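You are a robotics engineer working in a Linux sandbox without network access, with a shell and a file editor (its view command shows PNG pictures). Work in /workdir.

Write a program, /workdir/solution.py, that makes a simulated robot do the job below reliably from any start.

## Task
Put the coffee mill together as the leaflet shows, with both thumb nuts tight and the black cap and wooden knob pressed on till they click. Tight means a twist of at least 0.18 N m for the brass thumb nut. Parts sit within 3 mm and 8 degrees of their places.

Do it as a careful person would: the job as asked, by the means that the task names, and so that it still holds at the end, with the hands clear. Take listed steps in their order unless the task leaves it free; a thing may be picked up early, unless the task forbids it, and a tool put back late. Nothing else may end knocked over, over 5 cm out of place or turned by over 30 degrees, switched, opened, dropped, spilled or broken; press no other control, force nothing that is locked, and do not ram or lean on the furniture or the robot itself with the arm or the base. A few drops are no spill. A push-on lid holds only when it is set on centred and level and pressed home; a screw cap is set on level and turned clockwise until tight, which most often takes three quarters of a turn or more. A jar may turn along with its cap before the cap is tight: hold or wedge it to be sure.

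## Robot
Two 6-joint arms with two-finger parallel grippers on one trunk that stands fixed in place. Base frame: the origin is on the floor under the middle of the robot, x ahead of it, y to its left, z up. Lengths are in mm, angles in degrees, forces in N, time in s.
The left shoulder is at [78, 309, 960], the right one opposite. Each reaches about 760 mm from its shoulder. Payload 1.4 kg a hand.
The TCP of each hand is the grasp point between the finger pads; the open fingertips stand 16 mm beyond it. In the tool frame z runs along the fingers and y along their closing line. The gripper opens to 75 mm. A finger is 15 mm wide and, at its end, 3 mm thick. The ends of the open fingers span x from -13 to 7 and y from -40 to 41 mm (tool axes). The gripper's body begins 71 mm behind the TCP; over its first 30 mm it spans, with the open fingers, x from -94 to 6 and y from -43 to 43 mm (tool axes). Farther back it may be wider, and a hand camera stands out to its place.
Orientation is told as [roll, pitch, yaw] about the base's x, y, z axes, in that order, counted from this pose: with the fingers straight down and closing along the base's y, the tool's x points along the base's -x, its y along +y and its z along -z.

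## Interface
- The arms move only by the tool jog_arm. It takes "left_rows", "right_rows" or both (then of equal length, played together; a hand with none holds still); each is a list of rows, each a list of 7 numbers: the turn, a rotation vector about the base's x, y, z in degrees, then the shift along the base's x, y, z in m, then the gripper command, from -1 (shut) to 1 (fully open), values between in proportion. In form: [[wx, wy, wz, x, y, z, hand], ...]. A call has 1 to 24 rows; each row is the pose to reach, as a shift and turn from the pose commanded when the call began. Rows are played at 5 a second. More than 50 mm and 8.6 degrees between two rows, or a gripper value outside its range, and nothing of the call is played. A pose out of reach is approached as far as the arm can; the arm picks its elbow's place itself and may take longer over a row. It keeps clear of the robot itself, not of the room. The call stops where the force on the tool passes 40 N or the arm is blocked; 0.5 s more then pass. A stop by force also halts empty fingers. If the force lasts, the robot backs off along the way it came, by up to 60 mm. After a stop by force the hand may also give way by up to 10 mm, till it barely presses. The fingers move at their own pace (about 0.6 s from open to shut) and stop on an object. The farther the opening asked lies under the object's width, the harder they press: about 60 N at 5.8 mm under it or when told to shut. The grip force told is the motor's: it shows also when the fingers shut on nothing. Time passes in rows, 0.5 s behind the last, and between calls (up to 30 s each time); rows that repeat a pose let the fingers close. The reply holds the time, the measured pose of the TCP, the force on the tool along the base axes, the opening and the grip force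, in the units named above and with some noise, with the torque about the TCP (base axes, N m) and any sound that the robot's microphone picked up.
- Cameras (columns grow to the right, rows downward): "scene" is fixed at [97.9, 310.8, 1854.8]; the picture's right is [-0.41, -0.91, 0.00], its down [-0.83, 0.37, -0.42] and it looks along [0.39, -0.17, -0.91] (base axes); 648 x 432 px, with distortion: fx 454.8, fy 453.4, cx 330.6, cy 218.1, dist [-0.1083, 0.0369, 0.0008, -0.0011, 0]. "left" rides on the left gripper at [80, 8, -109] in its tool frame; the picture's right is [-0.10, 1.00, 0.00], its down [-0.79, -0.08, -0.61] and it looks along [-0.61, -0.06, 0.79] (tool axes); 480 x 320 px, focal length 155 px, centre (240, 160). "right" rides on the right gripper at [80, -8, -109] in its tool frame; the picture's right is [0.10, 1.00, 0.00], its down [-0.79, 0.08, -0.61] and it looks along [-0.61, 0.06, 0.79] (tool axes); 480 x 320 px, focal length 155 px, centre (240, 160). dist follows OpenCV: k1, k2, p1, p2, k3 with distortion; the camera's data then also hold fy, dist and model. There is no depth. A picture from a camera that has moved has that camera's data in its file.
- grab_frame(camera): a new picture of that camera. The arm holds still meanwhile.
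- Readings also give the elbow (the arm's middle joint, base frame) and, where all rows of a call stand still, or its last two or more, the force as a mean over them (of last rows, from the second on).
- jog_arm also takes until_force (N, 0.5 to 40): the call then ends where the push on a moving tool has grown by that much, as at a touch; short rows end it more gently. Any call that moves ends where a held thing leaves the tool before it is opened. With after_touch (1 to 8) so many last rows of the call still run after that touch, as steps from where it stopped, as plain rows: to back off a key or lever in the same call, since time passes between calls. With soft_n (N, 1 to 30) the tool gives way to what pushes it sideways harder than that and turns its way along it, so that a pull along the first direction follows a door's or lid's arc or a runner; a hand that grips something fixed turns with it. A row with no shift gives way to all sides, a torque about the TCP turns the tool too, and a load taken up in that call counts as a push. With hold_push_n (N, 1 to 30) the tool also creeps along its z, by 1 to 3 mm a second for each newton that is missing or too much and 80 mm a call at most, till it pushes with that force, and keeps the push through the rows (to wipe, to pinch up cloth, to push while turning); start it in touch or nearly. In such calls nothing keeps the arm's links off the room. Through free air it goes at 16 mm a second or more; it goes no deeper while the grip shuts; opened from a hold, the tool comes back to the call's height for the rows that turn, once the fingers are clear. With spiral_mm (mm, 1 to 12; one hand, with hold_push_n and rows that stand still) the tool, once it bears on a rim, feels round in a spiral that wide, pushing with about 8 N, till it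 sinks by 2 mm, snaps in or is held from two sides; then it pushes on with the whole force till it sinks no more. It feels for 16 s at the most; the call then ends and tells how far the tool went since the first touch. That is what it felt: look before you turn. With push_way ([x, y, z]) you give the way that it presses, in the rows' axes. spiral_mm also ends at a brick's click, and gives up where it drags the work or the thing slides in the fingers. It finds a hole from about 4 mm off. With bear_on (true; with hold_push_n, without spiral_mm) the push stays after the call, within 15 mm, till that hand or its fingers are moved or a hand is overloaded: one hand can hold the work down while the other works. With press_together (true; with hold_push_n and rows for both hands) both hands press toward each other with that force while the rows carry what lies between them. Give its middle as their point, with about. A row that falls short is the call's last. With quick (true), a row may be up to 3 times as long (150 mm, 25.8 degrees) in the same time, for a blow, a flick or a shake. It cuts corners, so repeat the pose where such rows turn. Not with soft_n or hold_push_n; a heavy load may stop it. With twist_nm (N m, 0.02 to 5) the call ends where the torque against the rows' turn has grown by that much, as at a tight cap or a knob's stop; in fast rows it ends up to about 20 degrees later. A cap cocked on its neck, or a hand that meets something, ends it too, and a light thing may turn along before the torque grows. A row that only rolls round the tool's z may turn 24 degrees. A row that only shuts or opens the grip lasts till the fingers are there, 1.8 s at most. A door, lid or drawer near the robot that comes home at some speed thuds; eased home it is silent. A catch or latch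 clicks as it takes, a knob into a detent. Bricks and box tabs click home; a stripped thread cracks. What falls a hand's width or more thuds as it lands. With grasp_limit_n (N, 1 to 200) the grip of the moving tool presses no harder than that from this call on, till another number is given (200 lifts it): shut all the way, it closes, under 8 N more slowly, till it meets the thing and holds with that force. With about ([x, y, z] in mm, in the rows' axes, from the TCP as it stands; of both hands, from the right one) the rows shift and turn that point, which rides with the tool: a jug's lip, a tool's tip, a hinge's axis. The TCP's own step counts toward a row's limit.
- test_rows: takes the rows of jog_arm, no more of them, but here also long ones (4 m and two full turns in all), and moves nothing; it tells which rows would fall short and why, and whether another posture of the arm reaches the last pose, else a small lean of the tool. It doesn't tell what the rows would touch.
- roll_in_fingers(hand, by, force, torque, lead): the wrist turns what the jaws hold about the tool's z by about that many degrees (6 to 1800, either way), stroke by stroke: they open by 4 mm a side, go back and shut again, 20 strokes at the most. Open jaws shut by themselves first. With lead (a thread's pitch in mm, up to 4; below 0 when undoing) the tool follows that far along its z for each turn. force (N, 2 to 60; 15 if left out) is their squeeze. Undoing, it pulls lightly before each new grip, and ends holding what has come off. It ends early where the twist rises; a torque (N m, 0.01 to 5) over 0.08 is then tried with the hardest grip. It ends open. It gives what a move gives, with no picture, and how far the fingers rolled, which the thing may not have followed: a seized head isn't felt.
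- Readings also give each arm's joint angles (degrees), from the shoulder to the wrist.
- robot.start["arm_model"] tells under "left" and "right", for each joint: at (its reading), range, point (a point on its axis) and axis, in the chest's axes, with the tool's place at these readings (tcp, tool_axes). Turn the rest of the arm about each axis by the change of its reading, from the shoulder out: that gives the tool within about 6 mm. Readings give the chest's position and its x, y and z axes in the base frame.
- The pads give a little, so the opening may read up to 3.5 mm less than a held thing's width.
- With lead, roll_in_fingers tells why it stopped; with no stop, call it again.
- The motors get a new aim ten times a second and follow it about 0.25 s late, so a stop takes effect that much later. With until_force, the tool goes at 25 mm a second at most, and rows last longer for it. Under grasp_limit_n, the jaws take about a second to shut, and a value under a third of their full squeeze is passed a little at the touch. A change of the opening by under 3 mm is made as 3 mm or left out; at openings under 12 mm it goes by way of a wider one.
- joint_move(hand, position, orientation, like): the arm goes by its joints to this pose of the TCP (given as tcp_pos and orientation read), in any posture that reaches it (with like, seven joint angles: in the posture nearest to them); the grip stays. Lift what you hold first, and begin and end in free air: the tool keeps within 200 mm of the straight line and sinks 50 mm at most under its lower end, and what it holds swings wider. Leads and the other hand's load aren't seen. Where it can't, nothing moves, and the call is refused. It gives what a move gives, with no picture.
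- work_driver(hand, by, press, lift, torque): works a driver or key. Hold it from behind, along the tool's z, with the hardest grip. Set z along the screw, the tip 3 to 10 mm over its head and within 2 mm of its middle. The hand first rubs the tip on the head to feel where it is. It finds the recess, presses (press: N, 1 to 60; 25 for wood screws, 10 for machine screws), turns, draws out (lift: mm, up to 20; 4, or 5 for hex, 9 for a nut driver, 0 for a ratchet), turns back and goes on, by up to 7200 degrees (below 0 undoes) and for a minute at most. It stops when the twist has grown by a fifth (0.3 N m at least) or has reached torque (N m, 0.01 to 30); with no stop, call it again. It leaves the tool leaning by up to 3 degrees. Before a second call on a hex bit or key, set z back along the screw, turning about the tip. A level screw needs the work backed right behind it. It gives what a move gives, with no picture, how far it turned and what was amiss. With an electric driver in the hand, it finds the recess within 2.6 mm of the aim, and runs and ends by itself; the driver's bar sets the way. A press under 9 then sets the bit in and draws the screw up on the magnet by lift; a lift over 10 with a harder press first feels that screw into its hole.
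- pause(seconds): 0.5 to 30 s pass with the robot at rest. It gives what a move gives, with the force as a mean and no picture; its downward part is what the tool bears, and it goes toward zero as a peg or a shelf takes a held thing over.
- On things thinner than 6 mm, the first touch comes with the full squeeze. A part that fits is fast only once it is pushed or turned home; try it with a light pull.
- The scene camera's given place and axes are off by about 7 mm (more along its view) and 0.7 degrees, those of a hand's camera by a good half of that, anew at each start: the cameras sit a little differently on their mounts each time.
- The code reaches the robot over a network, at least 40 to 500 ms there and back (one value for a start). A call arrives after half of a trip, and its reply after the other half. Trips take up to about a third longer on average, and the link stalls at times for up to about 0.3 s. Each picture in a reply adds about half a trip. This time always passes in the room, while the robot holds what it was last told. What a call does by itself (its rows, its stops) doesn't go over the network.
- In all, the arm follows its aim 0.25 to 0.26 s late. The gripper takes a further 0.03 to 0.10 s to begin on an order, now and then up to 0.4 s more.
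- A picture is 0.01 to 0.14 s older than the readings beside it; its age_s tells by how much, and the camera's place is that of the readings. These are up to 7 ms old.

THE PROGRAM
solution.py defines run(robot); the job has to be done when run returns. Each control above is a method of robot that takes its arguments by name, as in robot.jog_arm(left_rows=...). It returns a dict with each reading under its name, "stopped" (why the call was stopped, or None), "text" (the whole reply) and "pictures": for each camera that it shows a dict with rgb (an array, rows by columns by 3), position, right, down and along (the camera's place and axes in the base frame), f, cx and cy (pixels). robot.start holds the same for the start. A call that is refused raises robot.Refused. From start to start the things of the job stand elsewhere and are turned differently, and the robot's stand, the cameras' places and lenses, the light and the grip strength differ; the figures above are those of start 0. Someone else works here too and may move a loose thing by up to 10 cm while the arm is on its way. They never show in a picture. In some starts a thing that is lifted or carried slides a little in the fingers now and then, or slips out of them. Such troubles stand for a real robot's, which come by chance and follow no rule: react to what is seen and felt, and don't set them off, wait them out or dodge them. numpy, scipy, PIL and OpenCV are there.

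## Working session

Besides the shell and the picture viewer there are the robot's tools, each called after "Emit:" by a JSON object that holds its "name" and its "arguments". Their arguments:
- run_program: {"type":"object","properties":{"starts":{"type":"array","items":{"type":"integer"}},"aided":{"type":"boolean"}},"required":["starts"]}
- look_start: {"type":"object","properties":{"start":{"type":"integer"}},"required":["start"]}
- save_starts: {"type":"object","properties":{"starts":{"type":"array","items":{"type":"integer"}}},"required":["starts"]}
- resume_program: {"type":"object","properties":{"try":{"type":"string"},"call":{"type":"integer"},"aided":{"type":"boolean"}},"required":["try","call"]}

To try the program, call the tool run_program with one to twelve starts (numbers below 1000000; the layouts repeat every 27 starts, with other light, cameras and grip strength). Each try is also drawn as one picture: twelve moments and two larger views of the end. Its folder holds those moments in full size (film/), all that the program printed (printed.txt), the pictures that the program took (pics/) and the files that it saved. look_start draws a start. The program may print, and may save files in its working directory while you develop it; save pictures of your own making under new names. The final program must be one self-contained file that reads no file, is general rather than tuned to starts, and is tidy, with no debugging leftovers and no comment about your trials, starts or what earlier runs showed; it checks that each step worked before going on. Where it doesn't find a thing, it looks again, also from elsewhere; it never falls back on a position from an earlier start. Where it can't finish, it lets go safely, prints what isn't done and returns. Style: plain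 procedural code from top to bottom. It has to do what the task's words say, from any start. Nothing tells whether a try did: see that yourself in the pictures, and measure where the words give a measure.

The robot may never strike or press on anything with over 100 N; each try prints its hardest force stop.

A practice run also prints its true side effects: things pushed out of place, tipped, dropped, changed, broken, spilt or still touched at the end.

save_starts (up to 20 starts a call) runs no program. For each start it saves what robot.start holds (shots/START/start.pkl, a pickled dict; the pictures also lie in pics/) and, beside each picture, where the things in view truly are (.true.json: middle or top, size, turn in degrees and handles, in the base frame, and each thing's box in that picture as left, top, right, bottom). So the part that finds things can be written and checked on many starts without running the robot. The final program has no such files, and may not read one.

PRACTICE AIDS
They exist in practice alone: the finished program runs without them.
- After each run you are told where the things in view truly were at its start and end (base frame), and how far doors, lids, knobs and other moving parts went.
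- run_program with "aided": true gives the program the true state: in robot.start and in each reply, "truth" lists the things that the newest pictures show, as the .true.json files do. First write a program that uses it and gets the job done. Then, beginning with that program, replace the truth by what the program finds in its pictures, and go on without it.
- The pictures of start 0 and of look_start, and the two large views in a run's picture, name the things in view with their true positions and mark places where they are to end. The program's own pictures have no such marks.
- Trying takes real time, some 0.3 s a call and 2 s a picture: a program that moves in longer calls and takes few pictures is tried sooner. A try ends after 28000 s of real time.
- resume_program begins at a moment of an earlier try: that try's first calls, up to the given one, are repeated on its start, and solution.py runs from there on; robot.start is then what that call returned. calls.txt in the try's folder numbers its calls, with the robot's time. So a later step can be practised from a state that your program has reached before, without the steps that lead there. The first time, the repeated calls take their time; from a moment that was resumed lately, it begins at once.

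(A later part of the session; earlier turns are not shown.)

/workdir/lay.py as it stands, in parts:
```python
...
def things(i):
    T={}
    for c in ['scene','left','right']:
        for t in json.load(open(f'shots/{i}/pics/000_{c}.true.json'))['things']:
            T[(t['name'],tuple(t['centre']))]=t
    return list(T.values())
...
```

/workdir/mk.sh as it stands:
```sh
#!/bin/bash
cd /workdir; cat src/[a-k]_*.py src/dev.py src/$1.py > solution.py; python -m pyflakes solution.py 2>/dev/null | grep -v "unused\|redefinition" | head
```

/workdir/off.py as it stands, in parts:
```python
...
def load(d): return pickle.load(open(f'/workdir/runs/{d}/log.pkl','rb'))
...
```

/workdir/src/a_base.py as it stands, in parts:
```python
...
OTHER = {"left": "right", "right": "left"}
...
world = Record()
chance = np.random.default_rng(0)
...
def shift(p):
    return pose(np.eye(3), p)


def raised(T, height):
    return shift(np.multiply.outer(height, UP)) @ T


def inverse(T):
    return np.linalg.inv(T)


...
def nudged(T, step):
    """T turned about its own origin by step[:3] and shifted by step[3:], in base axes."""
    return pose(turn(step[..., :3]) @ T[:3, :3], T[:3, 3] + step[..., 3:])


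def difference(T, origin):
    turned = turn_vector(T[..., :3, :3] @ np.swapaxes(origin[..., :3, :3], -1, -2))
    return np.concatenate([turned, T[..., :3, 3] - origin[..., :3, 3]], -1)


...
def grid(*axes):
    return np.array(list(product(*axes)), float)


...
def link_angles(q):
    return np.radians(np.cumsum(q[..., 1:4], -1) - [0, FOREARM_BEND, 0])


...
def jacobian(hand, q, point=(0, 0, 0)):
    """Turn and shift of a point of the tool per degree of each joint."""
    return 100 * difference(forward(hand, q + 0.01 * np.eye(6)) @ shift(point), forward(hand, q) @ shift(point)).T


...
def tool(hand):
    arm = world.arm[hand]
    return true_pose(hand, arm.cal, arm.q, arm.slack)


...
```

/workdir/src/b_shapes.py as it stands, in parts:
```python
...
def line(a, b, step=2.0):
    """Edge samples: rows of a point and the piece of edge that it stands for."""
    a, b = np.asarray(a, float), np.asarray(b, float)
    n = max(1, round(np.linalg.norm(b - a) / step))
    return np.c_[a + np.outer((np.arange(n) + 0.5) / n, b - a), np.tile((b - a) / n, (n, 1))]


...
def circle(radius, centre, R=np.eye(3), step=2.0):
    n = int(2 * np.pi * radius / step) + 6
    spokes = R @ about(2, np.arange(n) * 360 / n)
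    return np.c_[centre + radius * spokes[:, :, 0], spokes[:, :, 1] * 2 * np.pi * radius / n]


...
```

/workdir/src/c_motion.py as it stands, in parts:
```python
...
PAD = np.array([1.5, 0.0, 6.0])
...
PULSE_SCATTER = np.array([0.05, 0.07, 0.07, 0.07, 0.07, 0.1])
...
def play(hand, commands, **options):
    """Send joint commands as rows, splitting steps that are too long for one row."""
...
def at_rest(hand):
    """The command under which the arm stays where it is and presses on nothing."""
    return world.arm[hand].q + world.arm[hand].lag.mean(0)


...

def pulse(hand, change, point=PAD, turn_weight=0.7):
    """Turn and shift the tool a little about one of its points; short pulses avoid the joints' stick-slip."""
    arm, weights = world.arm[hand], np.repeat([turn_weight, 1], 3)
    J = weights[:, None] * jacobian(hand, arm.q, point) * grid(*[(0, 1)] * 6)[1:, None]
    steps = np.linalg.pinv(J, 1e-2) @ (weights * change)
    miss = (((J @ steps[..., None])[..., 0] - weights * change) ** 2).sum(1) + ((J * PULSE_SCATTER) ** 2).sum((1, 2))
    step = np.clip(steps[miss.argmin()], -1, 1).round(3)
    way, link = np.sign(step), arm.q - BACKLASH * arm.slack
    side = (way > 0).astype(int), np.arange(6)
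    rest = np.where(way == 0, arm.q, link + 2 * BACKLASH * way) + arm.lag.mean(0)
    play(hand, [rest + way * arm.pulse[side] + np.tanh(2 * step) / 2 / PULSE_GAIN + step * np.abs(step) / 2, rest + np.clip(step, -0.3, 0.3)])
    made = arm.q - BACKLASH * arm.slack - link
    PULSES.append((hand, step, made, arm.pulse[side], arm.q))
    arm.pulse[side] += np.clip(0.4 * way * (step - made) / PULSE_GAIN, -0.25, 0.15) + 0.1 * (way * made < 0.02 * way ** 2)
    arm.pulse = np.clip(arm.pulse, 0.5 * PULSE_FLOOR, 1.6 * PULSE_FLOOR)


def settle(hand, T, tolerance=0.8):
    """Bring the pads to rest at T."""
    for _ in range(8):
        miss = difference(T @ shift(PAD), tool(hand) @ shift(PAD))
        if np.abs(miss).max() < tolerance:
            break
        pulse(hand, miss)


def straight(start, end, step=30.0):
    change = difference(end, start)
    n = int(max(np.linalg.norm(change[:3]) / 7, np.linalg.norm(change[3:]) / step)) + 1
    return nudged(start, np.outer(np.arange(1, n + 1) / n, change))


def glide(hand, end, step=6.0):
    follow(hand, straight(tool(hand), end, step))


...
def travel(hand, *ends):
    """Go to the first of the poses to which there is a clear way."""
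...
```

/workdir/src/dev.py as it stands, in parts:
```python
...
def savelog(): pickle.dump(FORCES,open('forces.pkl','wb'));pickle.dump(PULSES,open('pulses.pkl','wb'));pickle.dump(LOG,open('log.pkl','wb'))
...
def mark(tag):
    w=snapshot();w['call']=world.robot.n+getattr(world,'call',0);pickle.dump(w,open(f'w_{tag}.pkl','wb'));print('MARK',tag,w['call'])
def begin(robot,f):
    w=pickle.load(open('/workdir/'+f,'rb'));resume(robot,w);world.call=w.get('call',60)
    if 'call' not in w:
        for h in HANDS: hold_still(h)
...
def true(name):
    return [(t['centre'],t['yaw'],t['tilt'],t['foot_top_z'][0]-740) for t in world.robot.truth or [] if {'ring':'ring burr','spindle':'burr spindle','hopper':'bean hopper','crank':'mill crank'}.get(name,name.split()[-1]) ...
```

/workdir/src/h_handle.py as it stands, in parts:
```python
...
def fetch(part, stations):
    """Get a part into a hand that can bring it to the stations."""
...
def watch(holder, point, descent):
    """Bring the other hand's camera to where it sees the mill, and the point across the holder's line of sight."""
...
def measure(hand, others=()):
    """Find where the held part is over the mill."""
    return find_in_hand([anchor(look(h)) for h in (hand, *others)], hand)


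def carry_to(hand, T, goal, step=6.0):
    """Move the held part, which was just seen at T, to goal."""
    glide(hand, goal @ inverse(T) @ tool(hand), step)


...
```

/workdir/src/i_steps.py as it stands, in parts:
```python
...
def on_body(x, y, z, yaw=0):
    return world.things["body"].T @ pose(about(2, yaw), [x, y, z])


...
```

View /workdir/v/a.png

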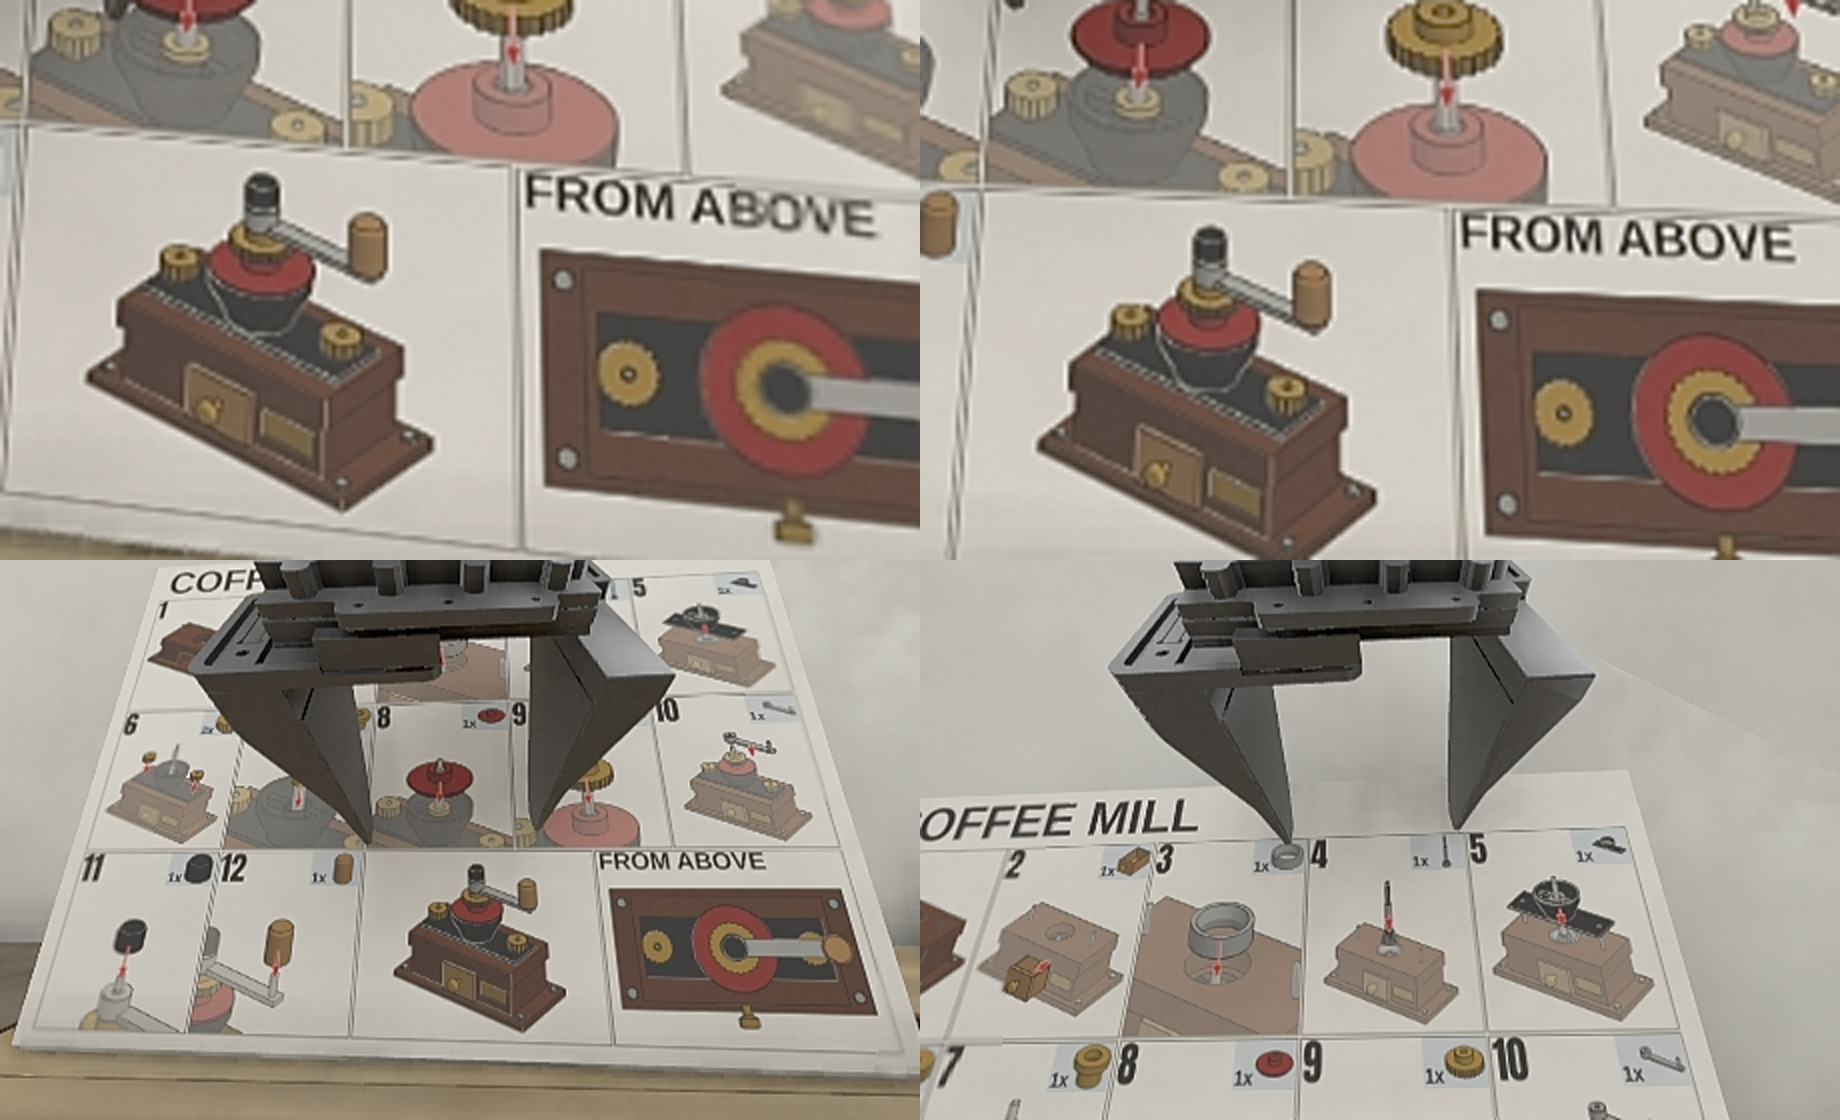

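```bash
cd /workdir && python - <<'E'
p='src/c_motion.py';s=open(p).read()
a=s.index('def pulse(');b=s.index('    step = np.clip(steps[miss')
s=s[:a]+'''def pulse(hand, change, J):
    """Move the fewest joints that give a small change, by a short pulse that avoids their stick-slip."""
    arm, J = world.arm[hand], J * grid(*[(0, 1)] * 6)[1:, None]
    steps = np.linalg.pinv(J, 1e-2) @ change
    miss = (((J @ steps[..., None])[..., 0] - change) ** 2).sum(1)
    miss += ((J * (PULSE_SCATTER + 0.2 * np.abs(steps[:, None]))) ** 2).sum((1, 2))
'''+s[b:]
a=s.index('def settle(');b=s.index('def straight(')
s=s[:a]+'''def settle(hand, T, point=PAD, gauge=np.diag([0.9, 0.9, 0.9, 1.2, 1.2, 1.2])):
    """Bring the tool to rest at T; gauge turns the miss at one of its points into shares of what is allowed."""
    for _ in range(10):
        miss = gauge @ difference(T @ shift(point), tool(hand) @ shift(point))
        if np.abs(miss).max() < 1:
            break
        pulse(hand, miss, gauge @ jacobian(hand, world.arm[hand].q, point))


'''+s[b:]
open(p,'w').write(s)
p='src/h_handle.py';s=open(p).read()
a=s.index('TIP = ')
s=s[:a]+'''def turned_like(goal, T):
    """The goal, turned about its upright axis to be nearest to T."""
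    return nudged(goal, difference(T, goal) * [0, 0, 1, 0, 0, 0])


def aim(hand, mouth, tolerance, turn_tolerance):
    """Hover where a dip of the shoulder alone, which strays least, takes the held part to the mouth of its place."""
    arm = world.arm[hand]
    for _ in range(7):
        T = measure(hand, [OTHER[hand]])
        goal, point = turned_like(mouth, T) if turn_tolerance > 20 else mouth, arm.load[1][:3, 3]
        rise = jacobian(hand, arm.q, point)[:, 1]
        rise = rise / rise[5]
        gauge = np.eye(6)
        gauge[:5, 5] = -rise[:5]
        gauge /= np.array([1.2, 1.2, turn_tolerance, tolerance, tolerance, 2.5])[:, None]
        goal = nudged(goal, 4 * rise)
        miss = difference(goal, T)
        print("  aim", world.robot.n, miss, gauge @ miss)
        if np.abs(gauge @ miss).max() < 1:
            break
        if np.abs(miss).max() > 6:
            carry_to(hand, T, raised(goal, 2), 4)
        else:
            settle(hand, goal @ inverse(T) @ tool(hand), point, 1.4 * gauge)
    return T


def dip(hand, depth):
    """Let the tool down, or up, by the shoulder alone."""
    arm, before = world.arm[hand], tool(hand)
    step = -depth / jacobian(hand, arm.q, PAD)[5, 1]
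    commands = np.tile(at_rest(hand), (10, 1))
    commands[:, 1] = arm.q[1] + arm.lag[int(step > 0), 1] + step * np.minimum(np.arange(10) / 7, 1)
    play(hand, commands)


'''+s[a:]
open(p,'w').write(s)
E
cat > src/ex4.py <<'E'
def run(robot):
    begin(robot,'runs/023_start0/w_dr2.pkl')
    try:
        d=world.things['drawer'];d.T=on_body(-4.5,0,10);d.state='fitted'
        part=world.things['ring'];mouth=on_body(0,0,77)
        h,goal=fetch(part,raised(mouth,np.array([-6,10,35])));arm=world.arm[h]
        mouth=turned_like(mouth,goal)
        travel(h,raised(mouth,25)@inverse(arm.load[1]))
        world.arm[OTHER[h]].opening=75
        watch(h,mouth[:3,3]+[0,0,10],35);mark('ring')
        for k in range(4):
            T=aim(h,mouth,0.3,90);T0=tool(h)
            dip(h,T[2,3]-mouth[2,3]+5)
            print(' DIP',world.robot.n,difference(tool(h)@inverse(T0)@T,mouth));print(' ->',difference(measure(h,[OTHER[h]]),mouth),true('ring'))
            if k<3: glide(h,raised(tool(h),12));glide(h,shift(chance.normal(0,3,3)*[1,1,0])@raised(tool(h),4))
        mark('ring2')
    finally:
        savelog()
E
./mk.sh ex4
```

```text
(no output)
```

Emit:
{"name": "resume_program", "arguments": {"try": "023_start0", "call": 121, "aided": true}}

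```text
start 0: the program ran to its end; ended at 471 s after 166 calls; force stops 0; side effects: mill ring is still touched; picture: runs/024_start0/film.png
truly, at the start (base frame, mm): grounds drawer middle [523.0, -332.0, 761.0], turned -16.0 degrees; ring burr middle [524.0, 345.0, 749.0], turned 86.0 degrees; burr spindle middle [683.0, 69.0, 806.0], turned -53.0 degrees; bean hopper middle [420.0, -49.0, 763.0], turned -48.0 degrees; brass bush middle [432.0, 346.0, 749.0], turned 161.0 degrees; hopper lid middle [545.0, 497.0, 752.0], turned 77.0 degrees; grind dial middle [452.0, 112.0, 749.0], turned 45.0 degrees; mill crank middle [567.0, -209.0, 755.0], turned -157.0 degrees; brass thumb nut middle [659.0, -200.0, 749.0], turned 104.0 degrees; brass thumb nut middle [539.0, -133.0, 749.0], turned 80.0 degrees; black spindle cap middle [477.0, 217.0, 750.0], turned -174.0 degrees; wooden crank knob middle [426.0, -208.0, 754.0], turned 67.0 degrees; leaflet middle [679.0, 456.0, 888.0], turned -93.0 degrees
truly, at the end (base frame, mm): grounds drawer middle [565.0, 102.0, 771.0], turned -92.0 degrees; ring burr middle [581.0, 102.0, 822.0], turned 54.0 degrees; burr spindle middle [683.0, 69.0, 806.0], turned -53.0 degrees; bean hopper middle [420.0, -49.0, 763.0], turned -48.0 degrees; brass bush middle [432.0, 346.0, 749.0], turned 161.0 degrees; hopper lid middle [545.0, 497.0, 752.0], turned 77.0 degrees; grind dial middle [405.0, 213.0, 749.0], turned 59.0 degrees; mill crank middle [567.0, -209.0, 755.0], turned -157.0 degrees; brass thumb nut middle [659.0, -200.0, 749.0], turned 104.0 degrees; brass thumb nut middle [539.0, -133.0, 749.0], turned 80.0 degrees; black spindle cap middle [477.0, 217.0, 750.0], turned -174.0 degrees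; wooden crank knob middle [426.0, -208.0, 754.0], turned 67.0 degrees; leaflet middle [679.0, 456.0, 888.0], turned -93.0 degrees
05 -0.79] [np.float64(0.55), np.float64(0.5)]
  aim 68 [-0.51 -2.01  0.    5.07  0.21  3.16] [-0.33 -1.41  0.   14.63  1.56  1.26]
   in hand 0.57 0.57 118 [ 0.23 -0.43 -0.26 -0.    0.11  0.2 ] arm [0.8  0.53 0.44] [np.float64(0.52), np.float64(0.5)]
  aim 80 [-1.42  0.02 -0.    0.04 -0.94  0.28] [-1.18  0.04 -0.   -0.08 -3.07  0.11]
   in hand 0.56 0.56 118 [ 0.09 -0.39 -0.1  -0.13 -0.05  0.11] arm [0.6  0.56 0.34] [np.float64(0.53), np.float64(0.5)]
  aim 83 [-0.49  0.03 -0.    0.28  0.1   0.28] [-0.4   0.05 -0.    0.73  0.42  0.11]
 DIP 84 [ 0.52  0.21 -0.98 -0.68  0.02 -4.63]
   in hand 0.54 0.54 77 [-0.06 -0.5   0.07  0.61 -0.11 -0.17] arm [0.63 0.48 0.61] [np.float64(0.54), np.float64(0.5)]
 -> [ 0.45 -0.34 -1.03 -1.17  0.05 -4.7 ] [([581.0, 102.0, 822.0], 55.0, 1, 73.0)]
   in hand 0.50 0.50 118 [ 0.11 -0.08 -0.12 -0.1   0.29  0.21] arm [ 0.59  0.88 -0.65] [np.float64(0.54), np.float64(0.5)]
  aim 90 [-0.89 -1.34 -0.    8.03 -2.77  3.65] [-0.62 -0.82 -0.   24.1  -8.21  1.46]
   in hand 0.53 0.53 118 [ 0.4  -0.3  -0.44 -0.09  0.15  0.6 ] arm [0.42 0.16 0.25] [np.float64(0.54), np.float64(0.5)]
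  aim 93 [ 0.14 -1.02  0.    3.5  -0.09  3.85] [ 0.24 -0.53  0.    8.82  0.77  1.54]
   in hand 0.53 0.53 119 [-0.36  0.13  0.39 -0.7  -0.34 -0.52] arm [0.75 0.5  0.32] [np.float64(0.52), np.float64(0.5)]
  aim 105 [-1.37  0.22 -0.    0.36 -0.29 -0.04] [-1.14  0.18 -0.    1.24 -0.99 -0.02]
   in hand 0.53 0.53 118 [-0.08 -0.04  0.08 -0.05 -0.08 -0.03] arm [0.83 0.64 0.19] [np.float64(0.53), np.float64(0.5)]
  aim 117 [-1.35  0.26 -0.    0.45 -0.19 -0.03] [-1.12  0.22 -0.    1.53 -0.65 -0.01]
   in hand 0.52 0.52 118 [-0.01  0.28  0.02 -0.04  0.01 -0.08] arm [0.68 0.68 0.19] [np.float64(0.52), np.float64(0.5)]
  aim 129 [-1.41 -0.03 -0.    0.6  -0.16 -0.07] [-1.18 -0.03 -0.    2.04 -0.56 -0.03]
   in hand 0.52 0.52 118 [-0.09  0.08  0.1   0.03  0.02 -0.05] arm [0.49 0.08 0.3 ] [np.float64(0.53), np.float64(0.5)]
  aim 141 [-1.11 -0.24 -0.    0.8   0.42 -0.14] [-0.93 -0.21 -0.    2.75  1.36 -0.06]
   in hand 0.49 0.49 118 [-0.03  0.17  0.03  0.01  0.05  0.03] arm [ 0.82  0.53 -0.08] [np.float64(0.52), np.float64(0.5)]
  aim 153 [-2.17 -0.08 -0.01  0.45 -0.93  0.86] [-1.78  0.   -0.    0.89 -2.88  0.34]
 DIP 164 [ 2.2   0.35 -2.68 -0.96  1.06 -5.05]
   in hand 0.54 0.54 78 [ 0.07 -0.37 -0.07  0.25 -0.04  0.14] arm [0.81 0.59 0.8 ] [np.float64(0.52), np.float64(0.49)]
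 -> [ 1.34  0.15 -2.16 -0.99  0.15 -4.45] [([581.0, 102.0, 822.0], 54.0, 1, 73.0)]
MARK ring2 287
```

```bash
cd /workdir && grep -v "in hand" runs/024_start0/printed.txt | cut -c1-150
```

```text
 plan ring left True 0.59 1.00 0.6862711715384182 [  6.56  35.73 127.84 -31.54   1.92   1.72] [-19.92  38.15  99.31  -5.46  -0.7   -0.63]
   recheck 0.55 154 [-0.   -0.02  0.   -0.29 -2.    0.25] [ 0.   -0.01  0.  ]
   recheck 0.51 131 [-0.01  0.01 -0.01 -0.36  0.01  0.32] [-0.01  0.07 -0.  ]
   recheck 0.59 101 [-0.01  0.01  0.01 -0.02 -0.08  0.01] [0.   0.01 0.  ]
   settled [-0.22  0.42 -0.17 -0.63 -0.17  0.25]
   width 48.4 60.1
   watch [ 59.28 -21.83  21.29 253.82 -25.45  29.77]
MARK ring 137
  aim 18 [-1.26 -2.87 -0.   11.46  1.6  -7.83] [-1.31 -3.04 -0.   43.53  3.25 -3.13]
  aim 21 [-1.12 -1.43 -0.    5.36 -3.69  3.19] [ -0.84  -0.93  -0.    15.5  -11.4    1.28]
  aim 33 [ 0.64 -0.56  0.    0.32 -0.36  1.94] [ 0.6  -0.3   0.   -0.35 -0.67  0.78]
 DIP 34 [-0.62  0.7  -0.2  -0.73  0.28 -5.42]
 -> [-0.69  0.58 -0.21 -0.54  0.25 -4.49] [([581.0, 102.0, 822.0], 56.0, 1, 73.0)]
  aim 40 [-0.02 -2.49  0.    1.8  -0.57  6.88] [ 0.2  -1.51  0.    0.79  0.03  2.75]
  aim 43 [-0.33 -0.46 -0.    2.18 -1.03  7.65] [-0.03  0.25 -0.    1.56 -1.23  3.06]
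  aim 46 [-0.41 -0.77 -0.    1.86 -0.65  5.59] [-0.16 -0.18 -0.    2.1  -0.61  2.24]
  aim 58 [ 0.08 -0.92  0.    0.49  0.15  1.58] [ 0.12 -0.64  0.    0.5   0.92  0.63]
 DIP 59 [-0.06  1.09  0.1  -0.94 -0.23 -4.59]
 -> [ 0.17  1.14  0.09 -0.8  -0.22 -4.73] [([581.0, 102.0, 822.0], 56.0, 1, 72.0)]
  aim 65 [-1.65 -3.66 -0.    8.85 -0.83  3.11] [-1.27 -2.79 -0.   27.23 -1.86  1.24]
  aim 68 [-0.51 -2.01  0.    5.07  0.21  3.16] [-0.33 -1.41  0.   14.63  1.56  1.26]
  aim 80 [-1.42  0.02 -0.    0.04 -0.94  0.28] [-1.18  0.04 -0.   -0.08 -3.07  0.11]
  aim 83 [-0.49  0.03 -0.    0.28  0.1   0.28] [-0.4   0.05 -0.    0.73  0.42  0.11]
 DIP 84 [ 0.52  0.21 -0.98 -0.68  0.02 -4.63]
 -> [ 0.45 -0.34 -1.03 -1.17  0.05 -4.7 ] [([581.0, 102.0, 822.0], 55.0, 1, 73.0)]
  aim 90 [-0.89 -1.34 -0.    8.03 -2.77  3.65] [-0.62 -0.82 -0.   24.1  -8.21  1.46]
  aim 93 [ 0.14 -1.02  0.    3.5  -0.09  3.85] [ 0.24 -0.53  0.    8.82  0.77  1.54]
  aim 105 [-1.37  0.22 -0.    0.36 -0.29 -0.04] [-1.14  0.18 -0.    1.24 -0.99 -0.02]
  aim 117 [-1.35  0.26 -0.    0.45 -0.19 -0.03] [-1.12  0.22 -0.    1.53 -0.65 -0.01]
  aim 129 [-1.41 -0.03 -0.    0.6  -0.16 -0.07] [-1.18 -0.03 -0.    2.04 -0.56 -0.03]
  aim 141 [-1.11 -0.24 -0.    0.8   0.42 -0.14] [-0.93 -0.21 -0.    2.75  1.36 -0.06]
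  aim 153 [-2.17 -0.08 -0.01  0.45 -0.93  0.86] [-1.78  0.   -0.    0.89 -2.88  0.34]
 DIP 164 [ 2.2   0.35 -2.68 -0.96  1.06 -5.05]
 -> [ 1.34  0.15 -2.16 -0.99  0.15 -4.45] [([581.0, 102.0, 822.0], 54.0, 1, 73.0)]
MARK ring2 287
```

```bash
cd /workdir && python - <<'E'
import pickle,numpy as np
np.set_printoptions(precision=2,suppress=True,linewidth=200)
P=pickle.load(open('runs/024_start0/pulses.pkl','rb'))
for k,(h,step,made,fl,q) in enumerate(P):
    if k<16 or 44<k<70: print(k,step,made,fl)
F=pickle.load(open('runs/024_start0/forces.pkl','rb'))
for h,n,c,q,f,t,m in F[:12]: print(h,n,c-q)
E
```

```text
0 [ 0.    0.76 -0.2  -1.   -0.14  0.08] [ 0.01  0.52 -0.4  -0.4  -0.25  0.06] [0.35 1.55 1.06 1.2  0.56 0.7 ]
1 [-0.01  0.46 -0.85 -0.65 -0.34  0.41] [-0.07  0.29 -0.16 -0.82 -0.36  0.36] [0.35 1.7  0.91 1.35 0.42 0.74]
2 [ 0.   -0.    0.   -0.79  0.   -0.54] [ 0.01  0.01 -0.01 -0.02  0.04 -0.5 ] [0.26 1.75 1.06 1.17 0.39 0.7 ]
3 [ 0.    0.    0.   -0.78  0.    0.17] [ 0.02 -0.05  0.01 -0.17  0.01  0.17] [0.26 1.75 1.06 1.42 0.39 0.8 ]
4 [ 0.    0.   -0.   -0.62  0.    0.21] [-0.01  0.    0.02 -0.2   0.02  0.17] [0.26 1.75 1.06 1.57 0.39 0.79]
5 [ 0.    0.    0.   -0.43  0.    0.  ] [ 0.01  0.   -0.   -0.1  -0.   -0.  ] [0.26 1.75 1.06 1.72 0.39 0.76]
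6 [ 0.    0.    0.   -0.32  0.    0.  ] [ 0.02  0.01 -0.04 -0.01  0.    0.01] [0.26 1.75 1.06 1.76 0.39 0.76]
7 [ 0.    0.   -0.   -0.26  0.    0.26] [ 0.    0.   -0.    0.01 -0.02  0.34] [0.26 1.75 1.06 1.76 0.39 0.85]
8 [ 0.    0.    0.   -0.25  0.    0.  ] [ 0.    0.   -0.   -0.    0.02 -0.  ] [0.26 1.75 1.06 1.76 0.39 0.76]
9 [ 0.    0.    0.   -0.24  0.    0.  ] [0. 0. 0. 0. 0. 0.] [0.26 1.75 1.06 1.76 0.39 0.76]
10 [ 0.    0.    0.   -0.24  0.    0.  ] [0. 0. 0. 0. 0. 0.] [0.26 1.75 1.06 1.76 0.39 0.76]
11 [ 0.   -0.53  0.   -0.22  0.    0.  ] [-0.02 -0.03  0.03 -0.02  0.04 -0.  ] [0.26 1.75 1.06 1.76 0.39 0.76]
12 [ 0.   -0.5  -0.   -0.23  0.   -0.14] [ 0.03 -0.    0.04 -0.05 -0.02 -0.06] [0.26 1.9  1.06 1.76 0.39 0.76]
13 [ 0.   -0.51  0.   -0.24  0.    0.15] [-0.01  0.01 -0.04  0.05  0.02  0.16] [0.26 2.15 1.06 1.76 0.39 0.73]
14 [ 0.   -0.51  0.   -0.22  0.    0.  ] [-0.   -0.    0.03 -0.05 -0.02 -0.02] [0.26 2.4  1.06 1.76 0.39 0.86]
15 [ 0.   -0.52  0.   -0.21  0.    0.  ] [ 0.   -0.   -0.01  0.    0.01  0.02] [0.26 2.65 1.06 1.76 0.39 0.86]
45 [ 0.    0.    0.   -0.17  0.    0.  ] [-0.    0.01 -0.04  0.05  0.    0.  ] [0.26 2.8  1.06 1.76 0.39 0.75]
46 [ 0.    0.    0.   -0.16  0.    0.  ] [-0.    0.01 -0.01 -0.01  0.    0.  ] [0.26 2.8  1.06 1.76 0.39 0.75]
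47 [ 0.    0.    0.   -0.15  0.    0.  ] [ 0.   -0.01  0.01  0.01 -0.   -0.  ] [0.26 2.8  1.06 1.76 0.39 0.75]
48 [ 0.    0.    0.   -0.16  0.    0.  ] [-0.03 -0.01 -0.02  0.03  0.03 -0.  ] [0.26 2.8  1.06 1.76 0.39 0.75]
49 [ 0.   -0.   -0.   -0.16  0.   -0.24] [ 0.01  0.    0.   -0.01 -0.   -0.28] [0.26 2.8  1.06 1.76 0.39 0.75]
50 [ 0.    0.    0.   -0.16  0.    0.  ] [ 0.   -0.01  0.01  0.01 -0.03  0.03] [0.26 2.8  1.06 1.76 0.39 0.7 ]
51 [ 0.    0.    0.   -0.18  0.    0.  ] [ 0.   -0.    0.01  0.   -0.01 -0.  ] [0.26 2.8  1.06 1.76 0.39 0.7 ]
52 [ 0.    0.    0.   -0.17  0.    0.  ] [-0.    0.01 -0.01 -0.01  0.03  0.  ] [0.26 2.8  1.06 1.76 0.39 0.7 ]
53 [ 0.    0.    0.   -0.15  0.    0.14] [-0.01 -0.   -0.    0.01  0.02  0.11] [0.26 2.8  1.06 1.76 0.39 0.98]
54 [ 0.    0.    0.   -0.15  0.    0.  ] [ 0.02 -0.01  0.01  0.01 -0.04 -0.02] [0.26 2.8  1.06 1.76 0.39 0.7 ]
55 [ 0.    0.    0.   -0.17  0.    0.  ] [-0.02  0.   -0.   -0.    0.03  0.01] [0.26 2.8  1.06 1.76 0.39 0.7 ]
56 [ 0.    0.    0.   -0.17  0.    0.  ] [-0.    0.   -0.01 -0.    0.    0.  ] [0.26 2.8  1.06 1.76 0.39 0.7 ]
57 [ 0.    0.    0.   -0.16  0.    0.  ] [-0.   -0.    0.01  0.    0.    0.  ] [0.26 2.8  1.06 1.76 0.39 0.7 ]
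58 [ 0.    0.    0.   -0.18  0.    0.  ] [-0.02  0.   -0.02 -0.    0.02  0.05] [0.26 2.8  1.06 1.76 0.39 0.7 ]
59 [ 0.   -0.   -0.   -0.14  0.   -0.17] [ 0.    0.01 -0.01 -0.01 -0.01 -0.09] [0.26 2.8  1.06 1.76 0.39 0.7 ]
60 [ 0.    0.    0.   -0.13  0.    0.  ] [ 0.01 -0.    0.01  0.01 -0.01  0.01] [0.26 2.8  1.06 1.76 0.39 0.8 ]
61 [ 0.    0.    0.   -0.16  0.    0.  ] [ 0.    0.01 -0.01 -0.   -0.   -0.  ] [0.26 2.8  1.06 1.76 0.39 0.8 ]
62 [ 0.    0.    0.   -0.22  0.    0.  ] [ 0.01  0.03 -0.   -0.01 -0.   -0.01] [0.26 2.8  1.06 1.76 0.39 0.8 ]
63 [ 0.   0.   0.  -0.2  0.   0. ] [ 0.01 -0.    0.    0.   -0.01 -0.01] [0.26 2.8  1.06 1.76 0.39 0.8 ]
64 [ 0.   -0.    0.   -0.21  0.    0.15] [ 0.    0.   -0.    0.    0.01  0.11] [0.26 2.8  1.06 1.76 0.39 1.01]
65 [ 0.   0.   0.  -0.2  0.   0. ] [ 0.   -0.    0.01  0.   -0.   -0.  ] [0.26 2.8  1.06 1.76 0.39 0.8 ]
66 [ 0.    0.    0.   -0.21  0.    0.  ] [ 0.   -0.    0.01  0.   -0.   -0.  ] [0.26 2.8  1.06 1.76 0.39 0.8 ]
67 [ 0.    0.   -0.   -0.23  0.    0.14] [ 0.    0.   -0.01  0.    0.01  0.17] [0.26 2.8  1.06 1.76 0.39 1.06]
68 [ 0.    0.    0.   -0.21  0.    0.  ] [ 0.   -0.    0.01  0.   -0.   -0.  ] [0.26 2.8  1.06 1.76 0.39 0.8 ]
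69 [ 0.    0.    0.   -0.22  0.    0.  ] [-0.   -0.    0.03 -0.09  0.02  0.01] [0.26 2.8  1.06 1.76 0.39 0.8 ]
right 2 [-0.19 -0.69  0.49  0.48  0.62 -0.62]
left 3 [-0.26  0.97  0.33 -0.89  0.63  0.59]
left 5 [-0.4   1.27  0.6  -1.29  0.57  0.54]
left 7 [-0.1   1.38  0.36 -1.37  0.13  0.15]
left 9 [-0.04 -0.25 -0.07 -0.03  0.    0.07]
left 10 [-0.08 -0.09 -0.24 -0.09  0.03  0.03]
left 11 [-0.11 -0.1  -0.24 -0.09  0.01  0.05]
left 12 [-0.08 -1.9  -1.09  0.08  0.08 -0.03]
left 14 [ 0.01  0.79 -0.56 -1.42 -0.29 -0.5 ]
right 16 [-0.15  1.71 -1.9   0.98  0.52 -0.39]
left 19 [ 0.32  1.13  0.32 -2.14 -0.62 -0.69]
left 22 [-0.2  -0.08 -0.43  0.31 -0.04 -0.02]
```

```bash
cd /workdir && cat > t8.py <<'E'
from off import *
import os
D={}
for d in sorted(glob.glob('runs/01[15]_start*')):
    if not os.path.exists(d+'/log.pkl'): continue
    L=pickle.load(open(d+'/log.pkl','rb'))
    for e in L:
        a=e['w']['arm'][e['hand']];D.setdefault((d,e['hand']),[]).append(np.r_[a.q,a.command-a.q,a.slack])
pickle.dump(D,open('v/lags.pkl','wb'))
E
python t8.py; cat > t8.py <<'E'
from off import *
D=pickle.load(open('v/lags.pkl','rb'))
def grav(q):
    a, side = link_angles(q), np.radians(q[..., 4])
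    wrist = 0.6 * np.sin(a[..., 2]) * (1 + np.cos(side));elbow = wrist + 5.5 * np.sin(a[..., 1])
    return np.stack([0*side,elbow + 9 * np.sin(a[..., 0]), elbow, wrist, 0.6 * np.sin(side) * np.cos(a[..., 2]),0*side], -1)
A=np.vstack([v for v in D.values()]);q,lag,way=A[:,:6],A[:,6:12],A[:,12:];g=grav(q)
im=np.full((800,1500,3),255,np.uint8)
for j in range(6):
    ok=np.abs(way[:,j])==1;X=np.c_[way[:,j],way[:,j]*abs(g[:,j]),g[:,j],np.ones(len(q))][ok];y=lag[ok,j]
    r=least_squares(lambda p:X@p-y,np.zeros(4),loss='cauchy',f_scale=.2);print(j,r.x.round(3).tolist(),'mad',1.48*np.median(abs(r.fun)),ok.sum())
    x=g[:,j]/abs(g[:,j]).max() if 0<j<5 else q[:,j]/120
    for a,b,w in zip(x[ok],y,way[ok,j]): cv2.circle(im,(int(j%3*500+250+a*230),int(j//3*400+200-b*70)),1,(255,0,0) if w>0 else (0,0,255),-1)
    for k in(-2,-1,0,1,2): cv2.line(im,(j%3*500+10,j//3*400+200-k*70),(j%3*500+490,j//3*400+200-k*70),(200,200,200))
cv2.imwrite('v/a.png',im)
E
python t8.py
```

```text
0 [0.248, 0.0, 0.0, 0.002] mad 0.2129574229076516 518
1 [0.281, 0.098, -0.027, 0.05] mad 0.23488107334234884 522
2 [0.929, -0.024, 0.173, -1.094] mad 0.3587815457276481 532
3 [0.504, 0.451, -0.128, -0.002] mad 0.26452508491588594 546
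4 [0.528, 0.417, -0.79, -0.007] mad 0.16370767939086375 536
5 [0.55, 0.0, 0.0, 0.002] mad 0.18667343181683982 538
```

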